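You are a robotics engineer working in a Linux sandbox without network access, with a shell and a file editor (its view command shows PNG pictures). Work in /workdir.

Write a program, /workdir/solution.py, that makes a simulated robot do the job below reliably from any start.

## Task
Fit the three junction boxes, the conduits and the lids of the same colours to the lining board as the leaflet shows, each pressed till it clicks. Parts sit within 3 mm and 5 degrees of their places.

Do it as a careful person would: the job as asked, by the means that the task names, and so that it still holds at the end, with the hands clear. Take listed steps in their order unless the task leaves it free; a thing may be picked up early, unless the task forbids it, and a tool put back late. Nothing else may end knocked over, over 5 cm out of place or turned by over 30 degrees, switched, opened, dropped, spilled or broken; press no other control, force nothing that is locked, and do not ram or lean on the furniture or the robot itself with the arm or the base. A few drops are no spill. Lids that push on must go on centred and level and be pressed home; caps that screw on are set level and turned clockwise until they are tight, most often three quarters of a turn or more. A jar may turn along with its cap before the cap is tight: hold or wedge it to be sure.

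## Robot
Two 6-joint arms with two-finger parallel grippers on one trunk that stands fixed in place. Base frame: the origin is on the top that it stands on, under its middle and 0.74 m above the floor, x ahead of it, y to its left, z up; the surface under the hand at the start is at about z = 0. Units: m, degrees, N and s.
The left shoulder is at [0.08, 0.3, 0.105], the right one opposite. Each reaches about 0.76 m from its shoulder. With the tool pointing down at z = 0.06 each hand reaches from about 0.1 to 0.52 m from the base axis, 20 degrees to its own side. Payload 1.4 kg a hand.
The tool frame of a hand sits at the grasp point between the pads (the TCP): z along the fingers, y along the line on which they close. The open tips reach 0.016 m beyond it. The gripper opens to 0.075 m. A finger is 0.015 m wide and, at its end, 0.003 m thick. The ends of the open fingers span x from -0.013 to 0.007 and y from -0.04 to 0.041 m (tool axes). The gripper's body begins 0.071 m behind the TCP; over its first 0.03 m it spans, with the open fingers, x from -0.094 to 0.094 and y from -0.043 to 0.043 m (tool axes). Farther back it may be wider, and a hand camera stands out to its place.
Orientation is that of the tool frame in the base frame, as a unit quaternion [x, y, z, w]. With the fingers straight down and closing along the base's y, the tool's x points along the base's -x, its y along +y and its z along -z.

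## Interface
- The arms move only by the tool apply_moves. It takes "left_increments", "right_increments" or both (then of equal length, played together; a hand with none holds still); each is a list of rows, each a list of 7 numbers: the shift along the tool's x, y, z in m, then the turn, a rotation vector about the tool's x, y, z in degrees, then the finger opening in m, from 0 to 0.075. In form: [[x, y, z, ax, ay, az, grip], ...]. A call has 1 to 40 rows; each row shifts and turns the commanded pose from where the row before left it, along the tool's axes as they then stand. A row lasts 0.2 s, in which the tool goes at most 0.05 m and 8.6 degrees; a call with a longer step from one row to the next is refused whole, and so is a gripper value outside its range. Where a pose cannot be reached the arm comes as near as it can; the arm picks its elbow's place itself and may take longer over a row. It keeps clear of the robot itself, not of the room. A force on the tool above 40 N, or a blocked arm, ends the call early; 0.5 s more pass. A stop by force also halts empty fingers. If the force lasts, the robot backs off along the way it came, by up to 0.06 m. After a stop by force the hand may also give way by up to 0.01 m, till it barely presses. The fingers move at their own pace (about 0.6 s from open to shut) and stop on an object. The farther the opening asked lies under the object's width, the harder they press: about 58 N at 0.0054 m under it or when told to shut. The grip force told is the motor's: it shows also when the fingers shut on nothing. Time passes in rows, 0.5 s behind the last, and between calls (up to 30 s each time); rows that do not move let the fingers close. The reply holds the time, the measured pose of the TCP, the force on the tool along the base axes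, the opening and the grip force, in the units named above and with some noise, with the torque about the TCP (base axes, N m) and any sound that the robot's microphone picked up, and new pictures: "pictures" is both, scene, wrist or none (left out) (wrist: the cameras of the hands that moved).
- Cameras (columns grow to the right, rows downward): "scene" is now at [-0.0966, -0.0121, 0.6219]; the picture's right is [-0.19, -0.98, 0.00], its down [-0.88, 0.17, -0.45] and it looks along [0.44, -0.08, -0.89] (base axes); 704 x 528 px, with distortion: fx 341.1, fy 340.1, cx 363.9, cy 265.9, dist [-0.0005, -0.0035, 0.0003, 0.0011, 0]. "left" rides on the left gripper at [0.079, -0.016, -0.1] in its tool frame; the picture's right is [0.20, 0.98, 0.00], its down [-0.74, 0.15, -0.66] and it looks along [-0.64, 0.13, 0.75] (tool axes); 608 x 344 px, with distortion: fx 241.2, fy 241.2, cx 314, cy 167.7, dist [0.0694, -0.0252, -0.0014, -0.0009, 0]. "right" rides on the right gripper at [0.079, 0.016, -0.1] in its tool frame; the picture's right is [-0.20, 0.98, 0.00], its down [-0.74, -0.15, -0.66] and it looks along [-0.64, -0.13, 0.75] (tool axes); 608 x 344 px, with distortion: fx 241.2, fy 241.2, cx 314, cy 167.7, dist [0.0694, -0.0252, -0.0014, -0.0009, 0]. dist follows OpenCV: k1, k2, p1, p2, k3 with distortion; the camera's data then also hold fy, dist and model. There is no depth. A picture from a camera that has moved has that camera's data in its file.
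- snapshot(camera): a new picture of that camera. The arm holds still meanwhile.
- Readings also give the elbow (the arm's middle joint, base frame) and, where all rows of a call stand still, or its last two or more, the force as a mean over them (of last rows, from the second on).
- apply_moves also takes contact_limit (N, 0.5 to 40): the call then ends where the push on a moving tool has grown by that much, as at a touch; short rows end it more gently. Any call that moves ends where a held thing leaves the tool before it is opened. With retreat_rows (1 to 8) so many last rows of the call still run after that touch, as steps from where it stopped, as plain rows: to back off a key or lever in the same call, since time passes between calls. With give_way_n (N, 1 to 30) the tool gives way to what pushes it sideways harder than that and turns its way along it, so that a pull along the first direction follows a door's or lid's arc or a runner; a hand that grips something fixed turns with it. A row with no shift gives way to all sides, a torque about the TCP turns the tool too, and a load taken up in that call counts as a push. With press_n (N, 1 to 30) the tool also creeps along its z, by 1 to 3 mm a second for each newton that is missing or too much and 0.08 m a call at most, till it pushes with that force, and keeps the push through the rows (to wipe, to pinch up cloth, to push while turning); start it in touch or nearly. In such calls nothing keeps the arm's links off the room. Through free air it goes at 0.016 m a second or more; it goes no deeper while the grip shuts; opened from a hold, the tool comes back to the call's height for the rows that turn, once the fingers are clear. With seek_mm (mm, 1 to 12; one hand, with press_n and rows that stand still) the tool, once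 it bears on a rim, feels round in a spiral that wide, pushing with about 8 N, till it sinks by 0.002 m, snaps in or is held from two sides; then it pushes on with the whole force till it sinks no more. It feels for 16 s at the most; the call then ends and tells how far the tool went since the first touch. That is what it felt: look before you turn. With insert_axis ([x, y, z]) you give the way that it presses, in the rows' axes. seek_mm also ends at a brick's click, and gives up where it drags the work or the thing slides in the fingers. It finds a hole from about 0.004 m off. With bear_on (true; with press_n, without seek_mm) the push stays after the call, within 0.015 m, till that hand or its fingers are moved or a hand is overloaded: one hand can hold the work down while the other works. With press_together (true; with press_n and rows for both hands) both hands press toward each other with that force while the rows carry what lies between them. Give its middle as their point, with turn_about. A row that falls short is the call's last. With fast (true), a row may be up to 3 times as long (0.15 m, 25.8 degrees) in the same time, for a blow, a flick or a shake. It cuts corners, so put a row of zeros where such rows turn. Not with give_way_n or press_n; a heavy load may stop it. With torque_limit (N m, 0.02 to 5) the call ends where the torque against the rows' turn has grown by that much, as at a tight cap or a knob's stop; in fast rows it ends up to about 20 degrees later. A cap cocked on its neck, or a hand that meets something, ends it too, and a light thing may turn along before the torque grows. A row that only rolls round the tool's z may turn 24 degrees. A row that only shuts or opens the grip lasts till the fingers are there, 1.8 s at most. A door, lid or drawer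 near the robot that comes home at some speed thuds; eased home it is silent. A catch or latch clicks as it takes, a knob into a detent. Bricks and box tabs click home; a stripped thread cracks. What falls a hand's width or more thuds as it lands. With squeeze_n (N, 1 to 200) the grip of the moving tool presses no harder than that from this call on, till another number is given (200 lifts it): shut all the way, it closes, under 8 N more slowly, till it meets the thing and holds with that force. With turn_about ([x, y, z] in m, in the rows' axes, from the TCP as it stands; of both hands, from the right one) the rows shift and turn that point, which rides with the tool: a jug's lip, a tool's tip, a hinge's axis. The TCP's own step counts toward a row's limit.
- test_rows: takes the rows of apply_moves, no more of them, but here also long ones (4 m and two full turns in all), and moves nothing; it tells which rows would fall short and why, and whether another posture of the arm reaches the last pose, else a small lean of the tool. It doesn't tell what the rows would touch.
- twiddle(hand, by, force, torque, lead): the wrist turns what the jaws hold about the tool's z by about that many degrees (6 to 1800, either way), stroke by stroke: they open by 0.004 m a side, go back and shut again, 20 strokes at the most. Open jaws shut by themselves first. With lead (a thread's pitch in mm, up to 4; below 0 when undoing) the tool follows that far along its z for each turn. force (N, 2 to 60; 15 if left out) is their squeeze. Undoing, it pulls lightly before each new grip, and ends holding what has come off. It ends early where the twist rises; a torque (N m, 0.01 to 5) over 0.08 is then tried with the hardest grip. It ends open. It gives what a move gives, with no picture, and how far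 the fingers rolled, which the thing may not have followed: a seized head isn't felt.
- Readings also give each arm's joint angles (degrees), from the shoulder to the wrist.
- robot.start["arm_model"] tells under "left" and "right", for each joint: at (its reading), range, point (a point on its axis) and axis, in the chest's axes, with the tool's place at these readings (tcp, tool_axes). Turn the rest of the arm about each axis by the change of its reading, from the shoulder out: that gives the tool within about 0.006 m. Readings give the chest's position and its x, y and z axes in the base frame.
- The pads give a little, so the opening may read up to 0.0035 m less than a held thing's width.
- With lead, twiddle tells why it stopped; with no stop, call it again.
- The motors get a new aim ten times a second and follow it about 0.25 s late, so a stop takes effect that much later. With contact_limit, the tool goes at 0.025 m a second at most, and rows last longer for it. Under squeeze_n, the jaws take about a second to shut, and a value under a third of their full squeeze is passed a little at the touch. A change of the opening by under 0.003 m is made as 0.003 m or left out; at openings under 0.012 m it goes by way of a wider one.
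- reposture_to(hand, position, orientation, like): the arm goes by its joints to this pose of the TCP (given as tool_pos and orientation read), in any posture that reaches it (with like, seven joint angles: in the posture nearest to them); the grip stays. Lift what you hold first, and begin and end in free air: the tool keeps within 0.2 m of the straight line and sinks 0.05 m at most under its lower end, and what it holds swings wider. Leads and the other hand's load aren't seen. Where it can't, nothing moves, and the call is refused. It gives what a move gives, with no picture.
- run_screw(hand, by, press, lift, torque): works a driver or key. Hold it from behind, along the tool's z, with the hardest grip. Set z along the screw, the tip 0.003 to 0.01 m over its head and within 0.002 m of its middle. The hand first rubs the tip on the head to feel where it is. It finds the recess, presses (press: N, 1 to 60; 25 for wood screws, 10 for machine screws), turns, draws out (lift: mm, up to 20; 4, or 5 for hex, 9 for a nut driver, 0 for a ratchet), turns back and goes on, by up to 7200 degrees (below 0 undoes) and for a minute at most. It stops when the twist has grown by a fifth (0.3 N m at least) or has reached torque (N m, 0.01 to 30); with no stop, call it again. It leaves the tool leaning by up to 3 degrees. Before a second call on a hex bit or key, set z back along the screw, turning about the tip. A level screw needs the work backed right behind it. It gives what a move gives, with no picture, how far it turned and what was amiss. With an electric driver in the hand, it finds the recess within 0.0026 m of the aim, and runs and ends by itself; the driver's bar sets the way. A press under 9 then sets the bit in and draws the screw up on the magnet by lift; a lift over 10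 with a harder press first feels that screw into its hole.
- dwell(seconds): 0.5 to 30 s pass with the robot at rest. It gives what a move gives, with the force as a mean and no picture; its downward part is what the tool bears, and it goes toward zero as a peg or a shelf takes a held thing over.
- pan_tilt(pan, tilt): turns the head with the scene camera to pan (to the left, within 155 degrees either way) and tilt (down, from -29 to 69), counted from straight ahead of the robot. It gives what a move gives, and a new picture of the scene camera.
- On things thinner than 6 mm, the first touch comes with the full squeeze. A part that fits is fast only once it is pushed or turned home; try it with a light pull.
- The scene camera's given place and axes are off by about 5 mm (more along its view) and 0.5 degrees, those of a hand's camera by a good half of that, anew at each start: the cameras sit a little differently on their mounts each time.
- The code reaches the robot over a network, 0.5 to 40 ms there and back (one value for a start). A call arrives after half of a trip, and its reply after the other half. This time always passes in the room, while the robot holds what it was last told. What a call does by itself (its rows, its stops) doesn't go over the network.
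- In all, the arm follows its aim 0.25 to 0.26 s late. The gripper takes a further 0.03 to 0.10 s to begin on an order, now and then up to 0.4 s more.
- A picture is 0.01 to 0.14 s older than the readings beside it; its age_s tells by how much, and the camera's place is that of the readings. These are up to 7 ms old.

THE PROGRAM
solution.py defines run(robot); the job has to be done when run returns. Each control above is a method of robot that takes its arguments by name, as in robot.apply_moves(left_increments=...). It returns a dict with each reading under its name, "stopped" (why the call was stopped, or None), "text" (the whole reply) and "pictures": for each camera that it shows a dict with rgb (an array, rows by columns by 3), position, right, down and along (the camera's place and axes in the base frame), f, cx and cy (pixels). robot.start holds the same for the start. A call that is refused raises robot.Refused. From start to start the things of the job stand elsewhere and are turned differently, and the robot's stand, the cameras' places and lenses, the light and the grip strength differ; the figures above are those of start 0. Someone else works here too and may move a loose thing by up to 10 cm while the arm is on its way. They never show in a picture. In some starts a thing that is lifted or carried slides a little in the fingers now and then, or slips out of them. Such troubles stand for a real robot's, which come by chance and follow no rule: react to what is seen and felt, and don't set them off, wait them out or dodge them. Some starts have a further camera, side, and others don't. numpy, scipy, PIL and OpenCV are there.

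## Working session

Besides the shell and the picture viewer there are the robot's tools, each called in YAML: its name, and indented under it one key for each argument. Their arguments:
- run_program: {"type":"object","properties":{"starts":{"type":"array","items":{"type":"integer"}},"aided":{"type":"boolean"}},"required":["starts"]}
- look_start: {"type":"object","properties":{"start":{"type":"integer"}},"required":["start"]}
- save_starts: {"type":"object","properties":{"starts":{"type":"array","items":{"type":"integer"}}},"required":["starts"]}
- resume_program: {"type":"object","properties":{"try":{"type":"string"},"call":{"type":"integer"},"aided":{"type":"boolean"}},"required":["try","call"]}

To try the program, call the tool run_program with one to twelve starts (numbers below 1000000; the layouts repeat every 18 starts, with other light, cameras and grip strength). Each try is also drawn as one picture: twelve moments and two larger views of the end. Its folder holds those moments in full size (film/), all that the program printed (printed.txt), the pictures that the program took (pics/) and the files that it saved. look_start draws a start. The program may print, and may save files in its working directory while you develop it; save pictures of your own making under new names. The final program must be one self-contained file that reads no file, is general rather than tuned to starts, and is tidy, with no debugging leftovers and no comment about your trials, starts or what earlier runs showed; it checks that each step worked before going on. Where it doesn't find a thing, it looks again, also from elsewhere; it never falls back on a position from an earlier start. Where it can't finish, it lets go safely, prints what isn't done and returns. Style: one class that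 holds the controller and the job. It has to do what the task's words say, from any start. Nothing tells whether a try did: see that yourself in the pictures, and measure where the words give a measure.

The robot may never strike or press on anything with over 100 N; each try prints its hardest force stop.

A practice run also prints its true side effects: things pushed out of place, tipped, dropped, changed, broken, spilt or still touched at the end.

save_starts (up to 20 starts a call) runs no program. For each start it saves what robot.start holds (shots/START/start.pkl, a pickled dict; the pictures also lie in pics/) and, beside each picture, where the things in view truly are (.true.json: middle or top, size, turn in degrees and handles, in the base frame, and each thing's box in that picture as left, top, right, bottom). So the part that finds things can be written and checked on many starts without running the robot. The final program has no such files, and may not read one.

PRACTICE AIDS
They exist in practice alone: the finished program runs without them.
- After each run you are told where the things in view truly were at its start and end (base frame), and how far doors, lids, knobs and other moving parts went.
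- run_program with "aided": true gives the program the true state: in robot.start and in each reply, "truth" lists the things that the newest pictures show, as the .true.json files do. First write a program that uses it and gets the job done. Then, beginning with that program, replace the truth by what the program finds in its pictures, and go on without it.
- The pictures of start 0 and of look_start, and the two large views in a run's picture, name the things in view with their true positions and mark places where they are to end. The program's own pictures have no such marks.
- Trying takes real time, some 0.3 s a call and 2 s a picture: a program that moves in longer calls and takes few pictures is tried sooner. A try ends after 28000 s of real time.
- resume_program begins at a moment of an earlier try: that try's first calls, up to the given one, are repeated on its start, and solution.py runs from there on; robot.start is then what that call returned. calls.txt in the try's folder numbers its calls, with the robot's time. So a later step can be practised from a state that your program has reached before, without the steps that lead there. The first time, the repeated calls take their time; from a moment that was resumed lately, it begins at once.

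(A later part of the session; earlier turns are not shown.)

View /workdir/view/m0.png

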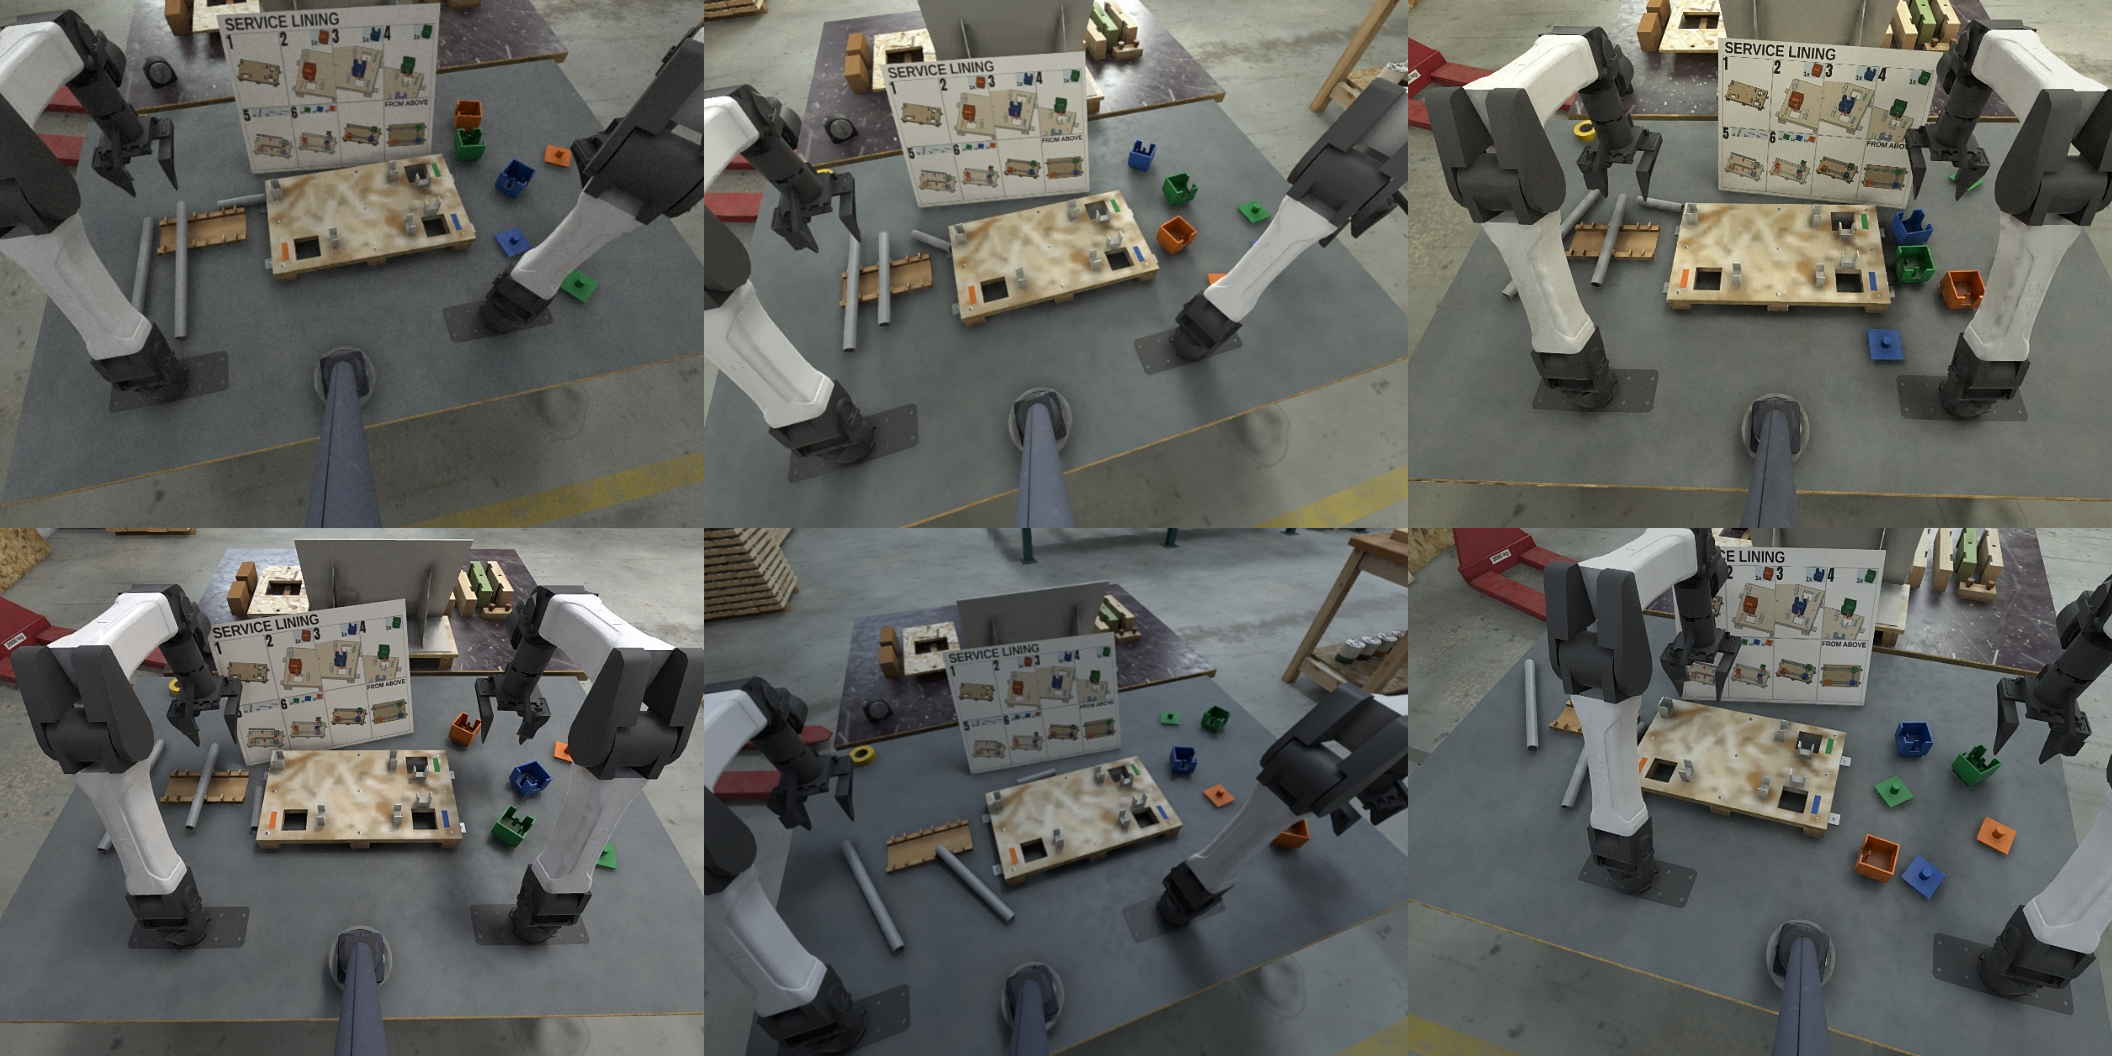

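View /workdir/view/a.png

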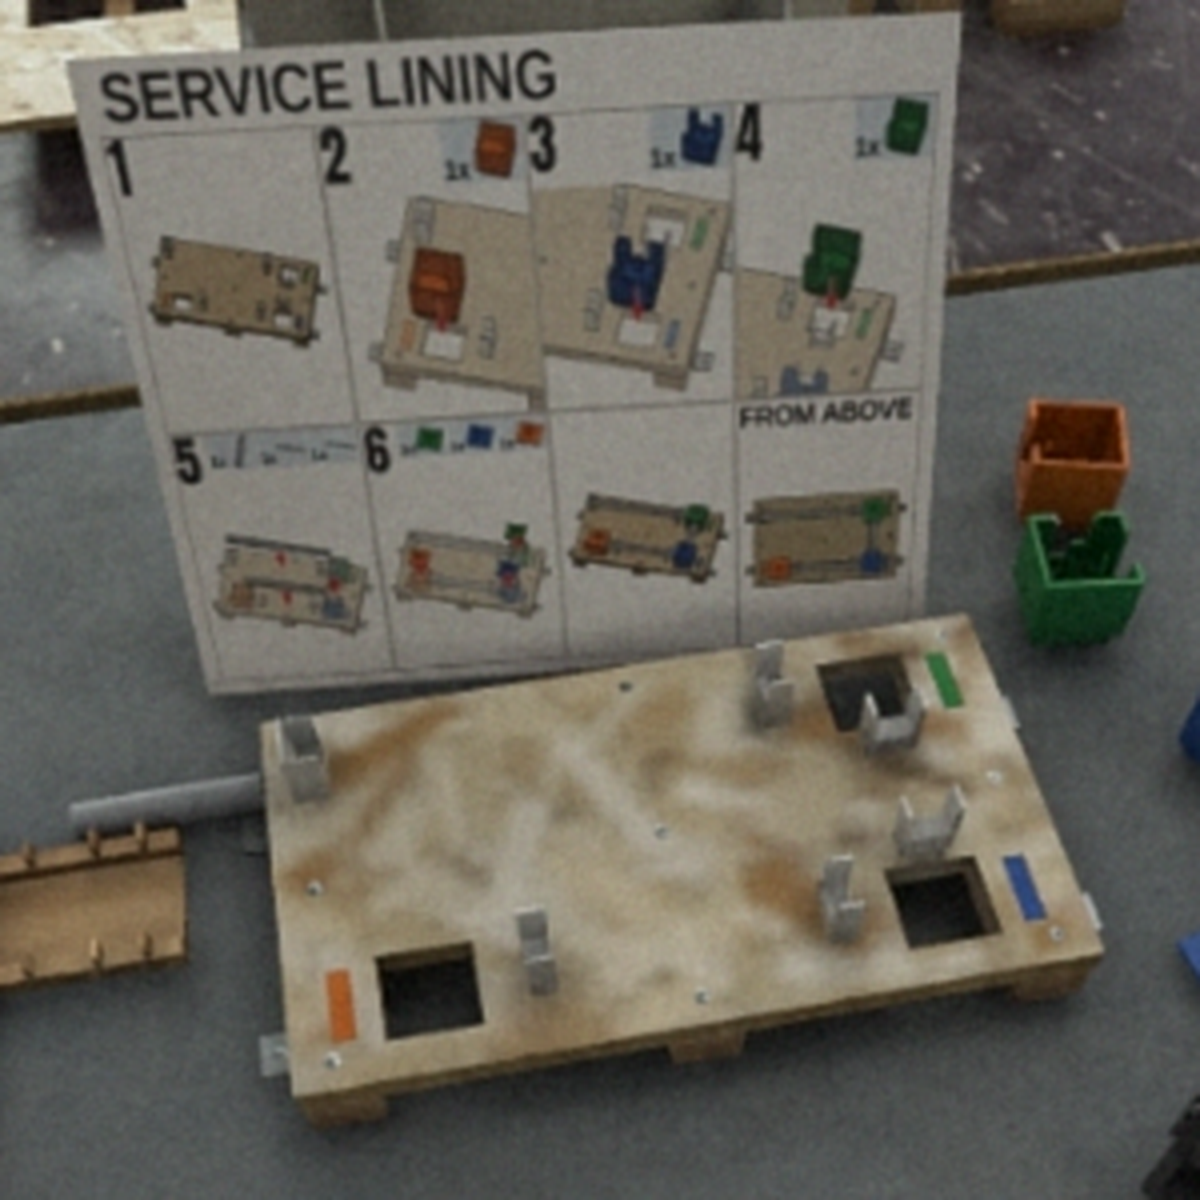

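View /workdir/view/m1.png

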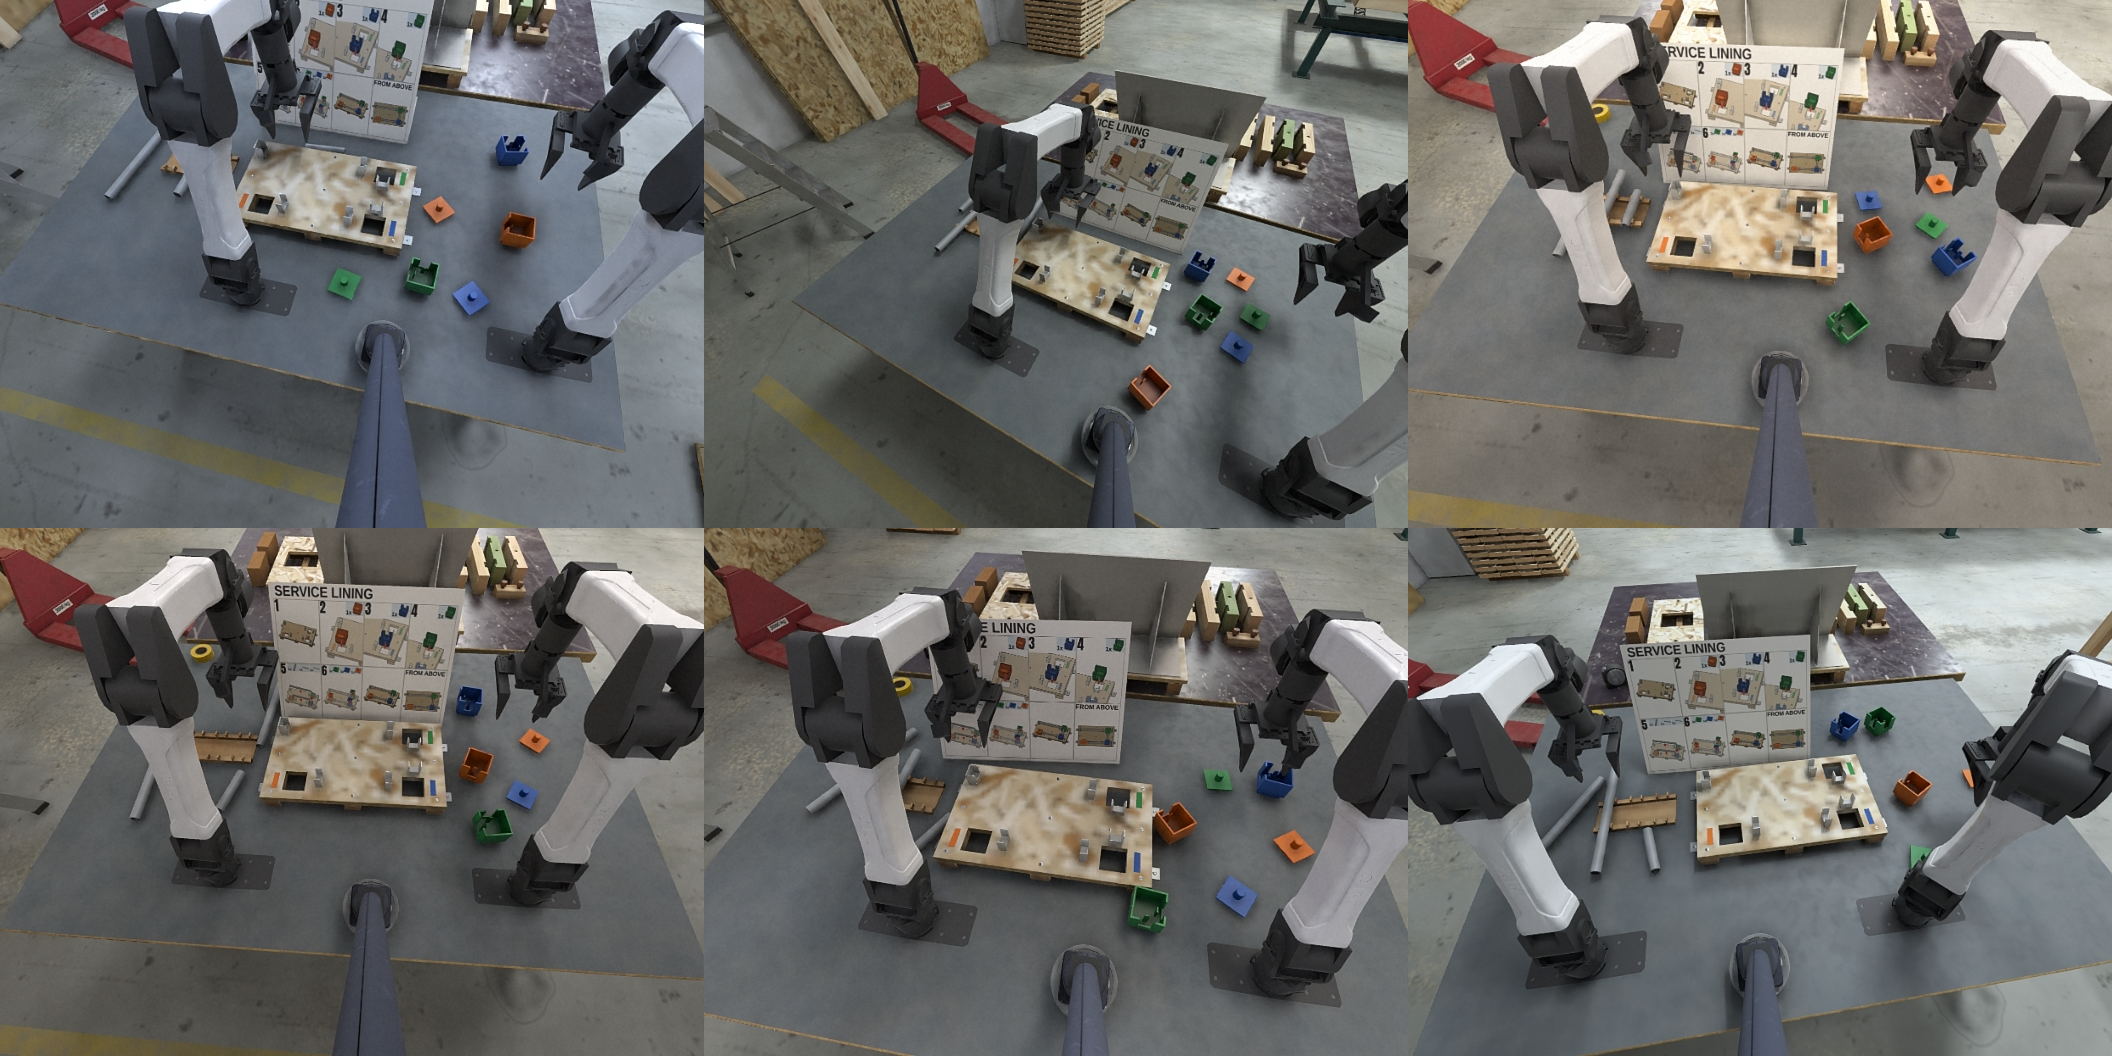

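View /workdir/view/m2.png

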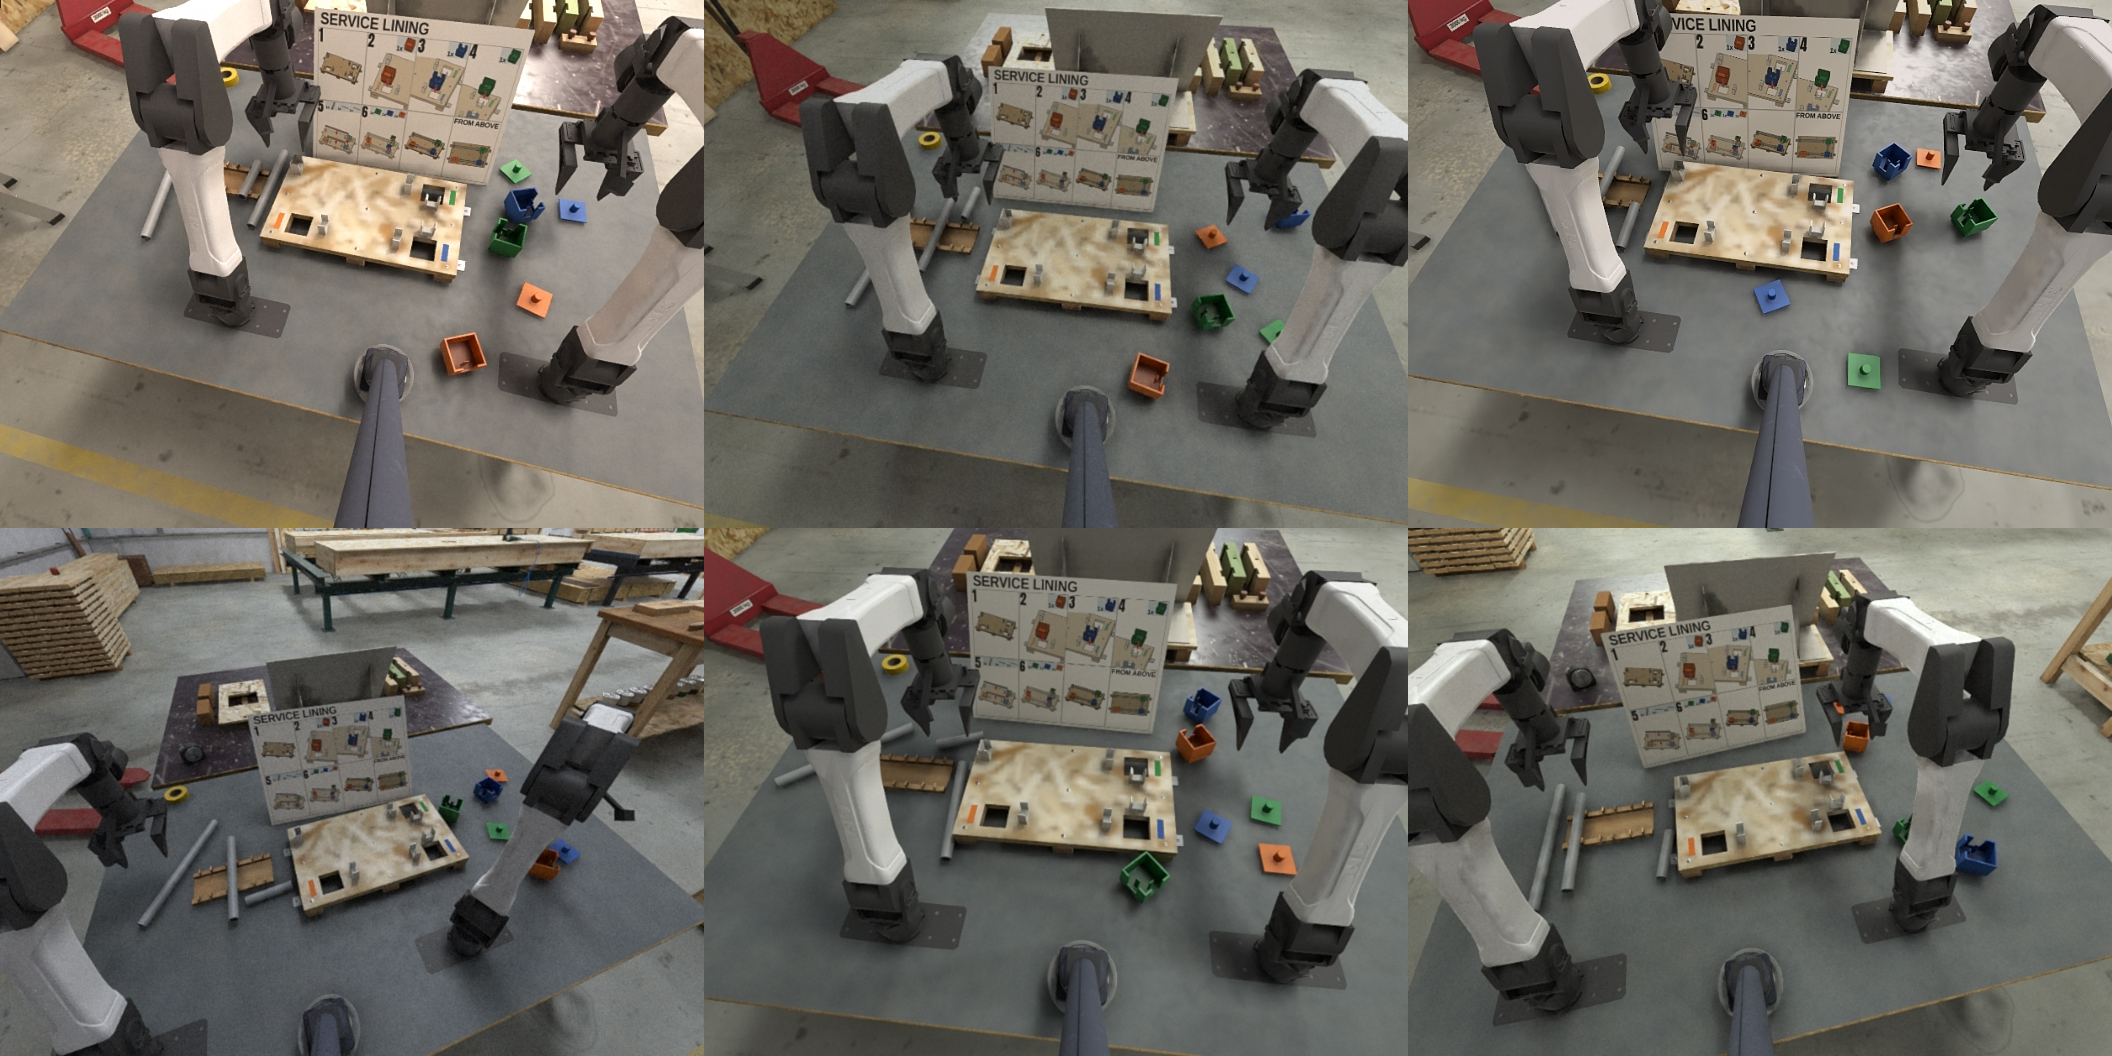

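```bash
cd /workdir; python3 -c "
import json,pickle
for s in range(18):
    d=pickle.load(open(f'shots/{s}/start.pkl','rb'))
    print('--',s,d['left_tool_pos'],d['right_tool_pos'],d['head pan, tilt'],d['pictures']['scene']['position'],d['pictures']['scene']['f'],d['pictures']['left']['f'],d['arm_model']['left']['point'][0],d['arm_model']['right']['point'][0])
    t=json.load(open(f'shots/{s}/pics/000_scene.true.json'))['things']
    print('   ',' | '.join('%s %s %d %s'%(x['name'][:4],','.join('%.0f'%(c*1000) for c in x['centre']),x['yaw'],('t%d'%x['tilt'] if x['tilt'] else '')) for x in t if x['name']!='insulating tape'))
"
```

```text
-- 0 [0.3988, 0.2945, 0.1162] [0.1937, -0.5251, 0.1202] [-10.7, 63.2] [-0.0966 -0.0121  0.6219] 341.1 241.2 [0.06, 0.3, -0.0409] [0.06, -0.3, -0.0409]
    junc 555,-403,27 74  | box  406,-584,14 58  | junc 344,-439,27 38  | box  203,-387,14 101  | junc 462,-375,27 82  | box  87,-473,14 -53  | long 277,281,19 180 t10 | medi 297,361,10 178  | shor 418,158,10 -179  | leaf 572,-85,133 -96 
-- 1 [0.3958, 0.2944, 0.1153] [0.1377, -0.6362, 0.1208] [-16.5, 57.5] [-0.0916 -0.0203  0.6285] 342.7 241.2 [0.06, 0.3, -0.0409] [0.06, -0.3, -0.0409]
    junc 284,-375,27 -162  | box  150,-426,14 -17  | junc 549,-406,27 -130  | box  198,-556,14 -36  | junc 410,-445,27 3  | box  312,-600,14 -82  | long 360,306,22 0 t4 | medi 360,244,22 0 t4 | shor 433,145,12 144 t117 | leaf 614,-51,133 -99 
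-- 2 [0.3989, 0.2951, 0.1144] [0.4007, -0.2949, 0.1198] [1.2, 57.4] [-0.0885  0.0015  0.6287] 376.3 241.2 [0.06, 0.3, -0.0409] [0.06, -0.3, -0.0409]
    junc 245,-337,27 -177  | box  304,-449,14 -119  | junc 387,-268,27 -167  | box  146,-188,14 -180  | junc 299,-256,27 -87  | box  550,-429,14 36  | long 365,466,10 -20  | medi 360,344,22 0 t4 | shor 461,264,10 168  | leaf 582,-79,133 -97 
-- 3 [0.3981, 0.2944, 0.1239] [0.3954, -0.2948, 0.1285] [-0.5, 55.3] [-0.0862 -0.0007  0.6313] 337.9 241.2 [0.06, 0.3, -0.0409] [0.06, -0.3, -0.0409]
    junc 515,-262,27 -37  | box  459,-507,14 155  | junc 362,-378,27 21  | box  311,-495,14 -63  | junc 242,-308,27 49  | box  193,-480,14 73  | long 351,499,10 -4  | medi 360,344,22 0 t4 | shor 302,218,12 -86 t12 | leaf 569,88,133 -75 
-- 4 [0.3986, 0.2955, 0.1253] [0.0842, -0.6414, 0.1275] [-19.1, 50.9] [-0.0858 -0.0257  0.6372] 327.9 241.2 [0.06, 0.3, -0.0409] [0.06, -0.3, -0.0409]
    junc 126,-618,27 -34  | box  274,-551,14 -173  | junc 394,-513,27 66  | box  136,-499,14 63  | junc 514,-696,27 -65  | box  585,-590,14 -117  | long 288,267,10 22  | medi 237,64,16 31 t10 | shor 476,-134,10 -176 
-- 5 [0.3995, 0.2946, 0.1161] [0.3985, -0.2945, 0.1208] [14.7, 58.3] [-0.0918  0.0179  0.6275] 368.7 241.2 [0.06, 0.3, -0.0409] [0.06, -0.3, -0.0409]
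    junc 182,-92,27 83  | box  294,-302,14 -19  | junc 465,-136,27 15  | box  181,-177,14 -118  | junc 428,-259,27 133  | box  342,-113,14 42  | long 375,717,10 35 t173 | medi 256,506,17 -170 t12 | shor 325,442,10 80  | leaf 614,198,133 -78 
-- 6 [0.3975, 0.2943, 0.1186] [0.3948, -0.2957, 0.1237] [12.5, 65.8] [-0.1003  0.0133  0.6189] 304.5 241.2 [0.06, 0.3, -0.0409] [0.06, -0.3, -0.0409]
    junc 314,-243,27 86  | box  350,-70,14 44  | junc 551,-225,27 -167  | box  144,-161,14 -46  | junc 160,-51,27 176  | box  120,104,14 170  | long 357,700,10 -6  | medi 360,544,22 0 t4 | shor 472,242,10 3  | leaf 639,246,133 -90 
-- 7 [0.3983, 0.2945, 0.117] [0.3972, -0.2956, 0.1221] [26.6, 52.6] [-0.0914  0.0343  0.6349] 284.7 241.2 [0.06, 0.3, -0.0409] [0.06, -0.3, -0.0409]
    junc 116,-40,27 66  | box  501,-182,14 -16  | junc 474,-72,27 171  | box  300,-196,14 -107  | junc 339,-106,27 -17  | box  399,-226,14 75  | long 360,606,22 0 t4 | medi 445,444,10 8 t146 | shor 433,666,10 94  | leaf 611,188,133 -89 
-- 8 [0.3982, 0.2942, 0.1156] [0.3987, -0.2942, 0.1208] [5.5, 61.3] [-0.0934  0.0065  0.6239] 322.9 241.2 [0.06, 0.3, -0.0409] [0.06, -0.3, -0.0409]
    junc 331,-179,27 121  | box  526,-366,14 19  | junc 289,-350,27 -147  | box  452,-184,14 102  | junc 118,-120,27 -140  | box  390,-329,14 -39  | long 360,506,22 0 t4 | medi 360,444,22 0 t4 | shor 360,384,22 -90 t4 | leaf 567,132,133 -88 
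-- 9 [0.3984, 0.2947, 0.1243] [0.3977, -0.2951, 0.1257] [3.8, 60.9] [-0.0929  0.0044  0.6244] 308.6 241.2 [0.06, 0.3, -0.0409] [0.06, -0.3, -0.0409]
    junc 325,-225,27 159  | box  426,-390,14 -41  | junc 531,-231,27 -9  | box  268,-330,14 59  | junc 175,-241,27 -172  | long 301,535,10 -175  | medi 479,289,10 178  | shor 239,331,10 -104  | leaf 559,47,133 -91 
-- 10 [0.3916, 0.2953, 0.119] [0.399, -0.2948, 0.1208] [8.7, 54.0] [-0.0857  0.0114  0.633 ] 347.0 241.2 [0.06, 0.3, -0.0409] [0.06, -0.3, -0.0409]
    junc 304,-144,27 35  | box  301,-384,14 32  | junc 449,-364,27 -102  | box  181,-258,14 -33  | junc 125,-94,27 -7  | box  451,-252,14 4  | long 367,550,10 154  | medi 310,444,22 0 t4 | shor 222,335,10 62 t11 | leaf 542,190,133 -84 
-- 11 [0.3979, 0.2947, 0.1128] [0.207, -0.5161, 0.1188] [-8.4, 53.9] [-0.0855 -0.0109  0.6331] 319.1 241.2 [0.06, 0.3, -0.0409] [0.06, -0.3, -0.0409]
    junc 321,-402,27 31  | box  344,-593,14 -6  | junc 554,-305,27 -50  | box  233,-566,14 120  | junc 561,-407,27 -66  | box  154,-368,14 159  | long 360,306,22 0 t4 | medi 377,393,10 151  | shor 258,203,10 104  | leaf 566,15,133 -92 
-- 12 [0.3979, 0.2942, 0.1159] [0.3977, -0.2955, 0.1214] [12.9, 63.5] [-0.0975  0.0143  0.6214] 333.2 241.2 [0.06, 0.3, -0.0409] [0.06, -0.3, -0.0409]
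    junc 65,-126,27 -156  | box  209,-259,14 -17  | junc 416,-226,27 111  | box  446,-342,14 1  | junc 323,-194,27 171  | box  535,-216,14 -135  | long 311,580,10 11  | medi 357,341,10 0 t79 | shor 360,384,22 -90 t4 | leaf 566,61,133 -88 
-- 13 [0.3945, 0.2944, 0.1192] [0.3995, -0.2948, 0.1199] [7.6, 57.4] [-0.0892  0.0094  0.6287] 323.7 241.2 [0.06, 0.3, -0.0409] [0.06, -0.3, -0.0409]
    junc 84,-105,27 -104  | box  445,-261,14 119  | junc 526,-447,27 -168  | box  332,-317,14 149  | junc 229,-233,27 -74  | box  204,-370,14 36  | long 300,510,10 -4 t34 | medi 360,394,22 0 t4 | shor 473,349,10 -92  | leaf 603,88,133 -90 
-- 14 [0.3975, 0.2949, 0.1182] [0.3967, -0.2956, 0.1233] [8.8, 62.7] [-0.0956  0.01    0.6224] 345.9 241.2 [0.06, 0.3, -0.0409] [0.06, -0.3, -0.0409]
    junc 345,-180,27 -152  | box  566,-281,14 176  | junc 519,-186,27 46  | box  158,39,14 -60  | junc 386,-352,27 -152  | box  44,-138,14 2  | long 346,589,10 -140  | medi 360,444,22 0 t4 | shor 270,360,16 90 t13 | leaf 553,148,133 -84 
-- 15 [0.3974, 0.2943, 0.1161] [0.1905, -0.6295, 0.1172] [-19.3, 44.6] [-0.0806 -0.0278  0.6462] 298.0 241.2 [0.06, 0.3, -0.0409] [0.06, -0.3, -0.0409]
    junc 145,-560,27 -129  | box  468,-681,14 160  | junc 401,-592,27 15  | box  162,-658,14 -168  | junc 372,-446,27 134  | box  272,-540,14 67  | long 431,260,10 -30  | medi 360,144,22 0 t4 | shor 292,68,10 4 
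-- 16 [0.3988, 0.2946, 0.1088] [0.4, -0.2951, 0.1243] [5.5, 56.2] [-0.0875  0.007   0.6302] 372.5 241.2 [0.06, 0.3, -0.0409] [0.06, -0.3, -0.0409]
    junc 478,-208,27 27  | box  232,-336,14 0  | junc 599,-234,27 -42  | box  289,-230,14 150  | junc 163,-93,27 -47  | box  335,-337,14 -12  | long 400,542,10 -51  | medi 283,271,12 -173 t11 | shor 460,306,10 21  | leaf 627,84,133 -92 
-- 17 [0.3968, 0.2947, 0.124] [0.3959, -0.2955, 0.1287] [-11.9, 53.1] [-0.0854 -0.0158  0.6342] 344.0 241.2 [0.06, 0.3, -0.0409] [0.06, -0.3, -0.0409]
    junc 491,-351,27 65  | box  641,-359,14 -42  | junc 131,-463,27 -120  | junc 205,-370,27 -164  | box  276,-602,14 -70  | long 343,364,10 179  | medi 331,306,22 180 t3 | shor 266,129,10 -101 t121 | leaf 630,-21,133 -84 
```

look_start:
  start: 16

```text
t: 0.0
left_tool_pos: [0.3988, 0.2946, 0.1088]
left_orientation: [-0.001, 1.0, -0.006, -0.002]
left_force: [-0.3, -0.7, -0.5]
left_torque: [-0.01, -0.02, -0.02]
left_finger_gap: 0.0749
left_grip_force: 0.0
left_joint angles: [0.5, 24.9, 0.0, 77.8, 77.4, 89.3, 0.5]
left_elbow: [0.1908, 0.299, 0.3441]
right_tool_pos: [0.4, -0.2951, 0.1243]
right_orientation: [0.003, 1.0, 0.004, 0.0]
right_force: [0.7, -0.5, 0.1]
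right_torque: [0.02, -0.02, 0.02]
right_finger_gap: 0.0749
right_grip_force: 0.0
right_joint angles: [0.5, 25.3, 0.0, 73.8, 80.9, 89.5, 0.7]
right_elbow: [0.193, -0.2991, 0.3439]
chest position: [0.0, -0.0, 0.1051]
chest axes: [[1.0, 0.0, 0.0], [0.0, 1.0, 0.0], [0.0, 0.0, 1.0]]
head pan, tilt: [5.5, 56.2]
pictures: runs/002_start16/pics/000_scene.png, runs/002_start16/pics/000_right.png, runs/002_start16/pics/000_left.png
```

View /workdir/runs/002_start16/pics/000_scene.png

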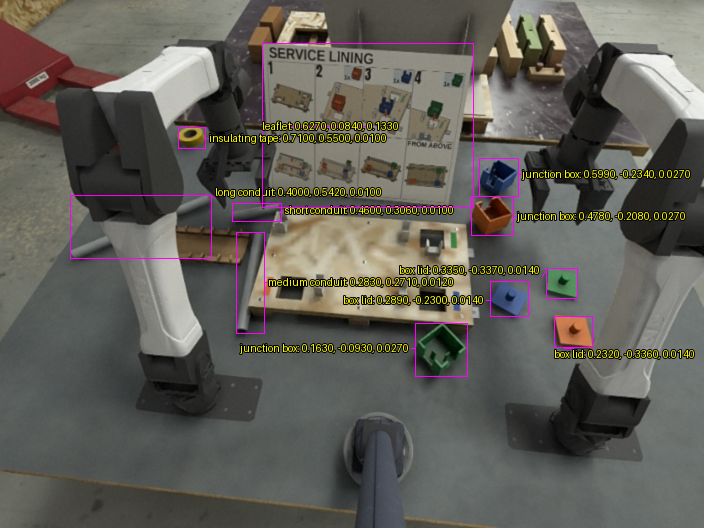

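```bash
cd /workdir; python3 -c "
from PIL import Image
import numpy as np
m=Image.new('RGB',(608*3,344*6))
for s in range(18):
    m.paste(Image.open(f'shots/{s}/pics/000_left.png'),((s%3)*608,(s//3)*344))
m.save('view/a.png')
m=Image.new('RGB',(608*3,344*6))
for s in range(18):
    m.paste(Image.open(f'shots/{s}/pics/000_right.png'),((s%3)*608,(s//3)*344))
m.save('view/b.png')
"
```

```text
(no output)
```

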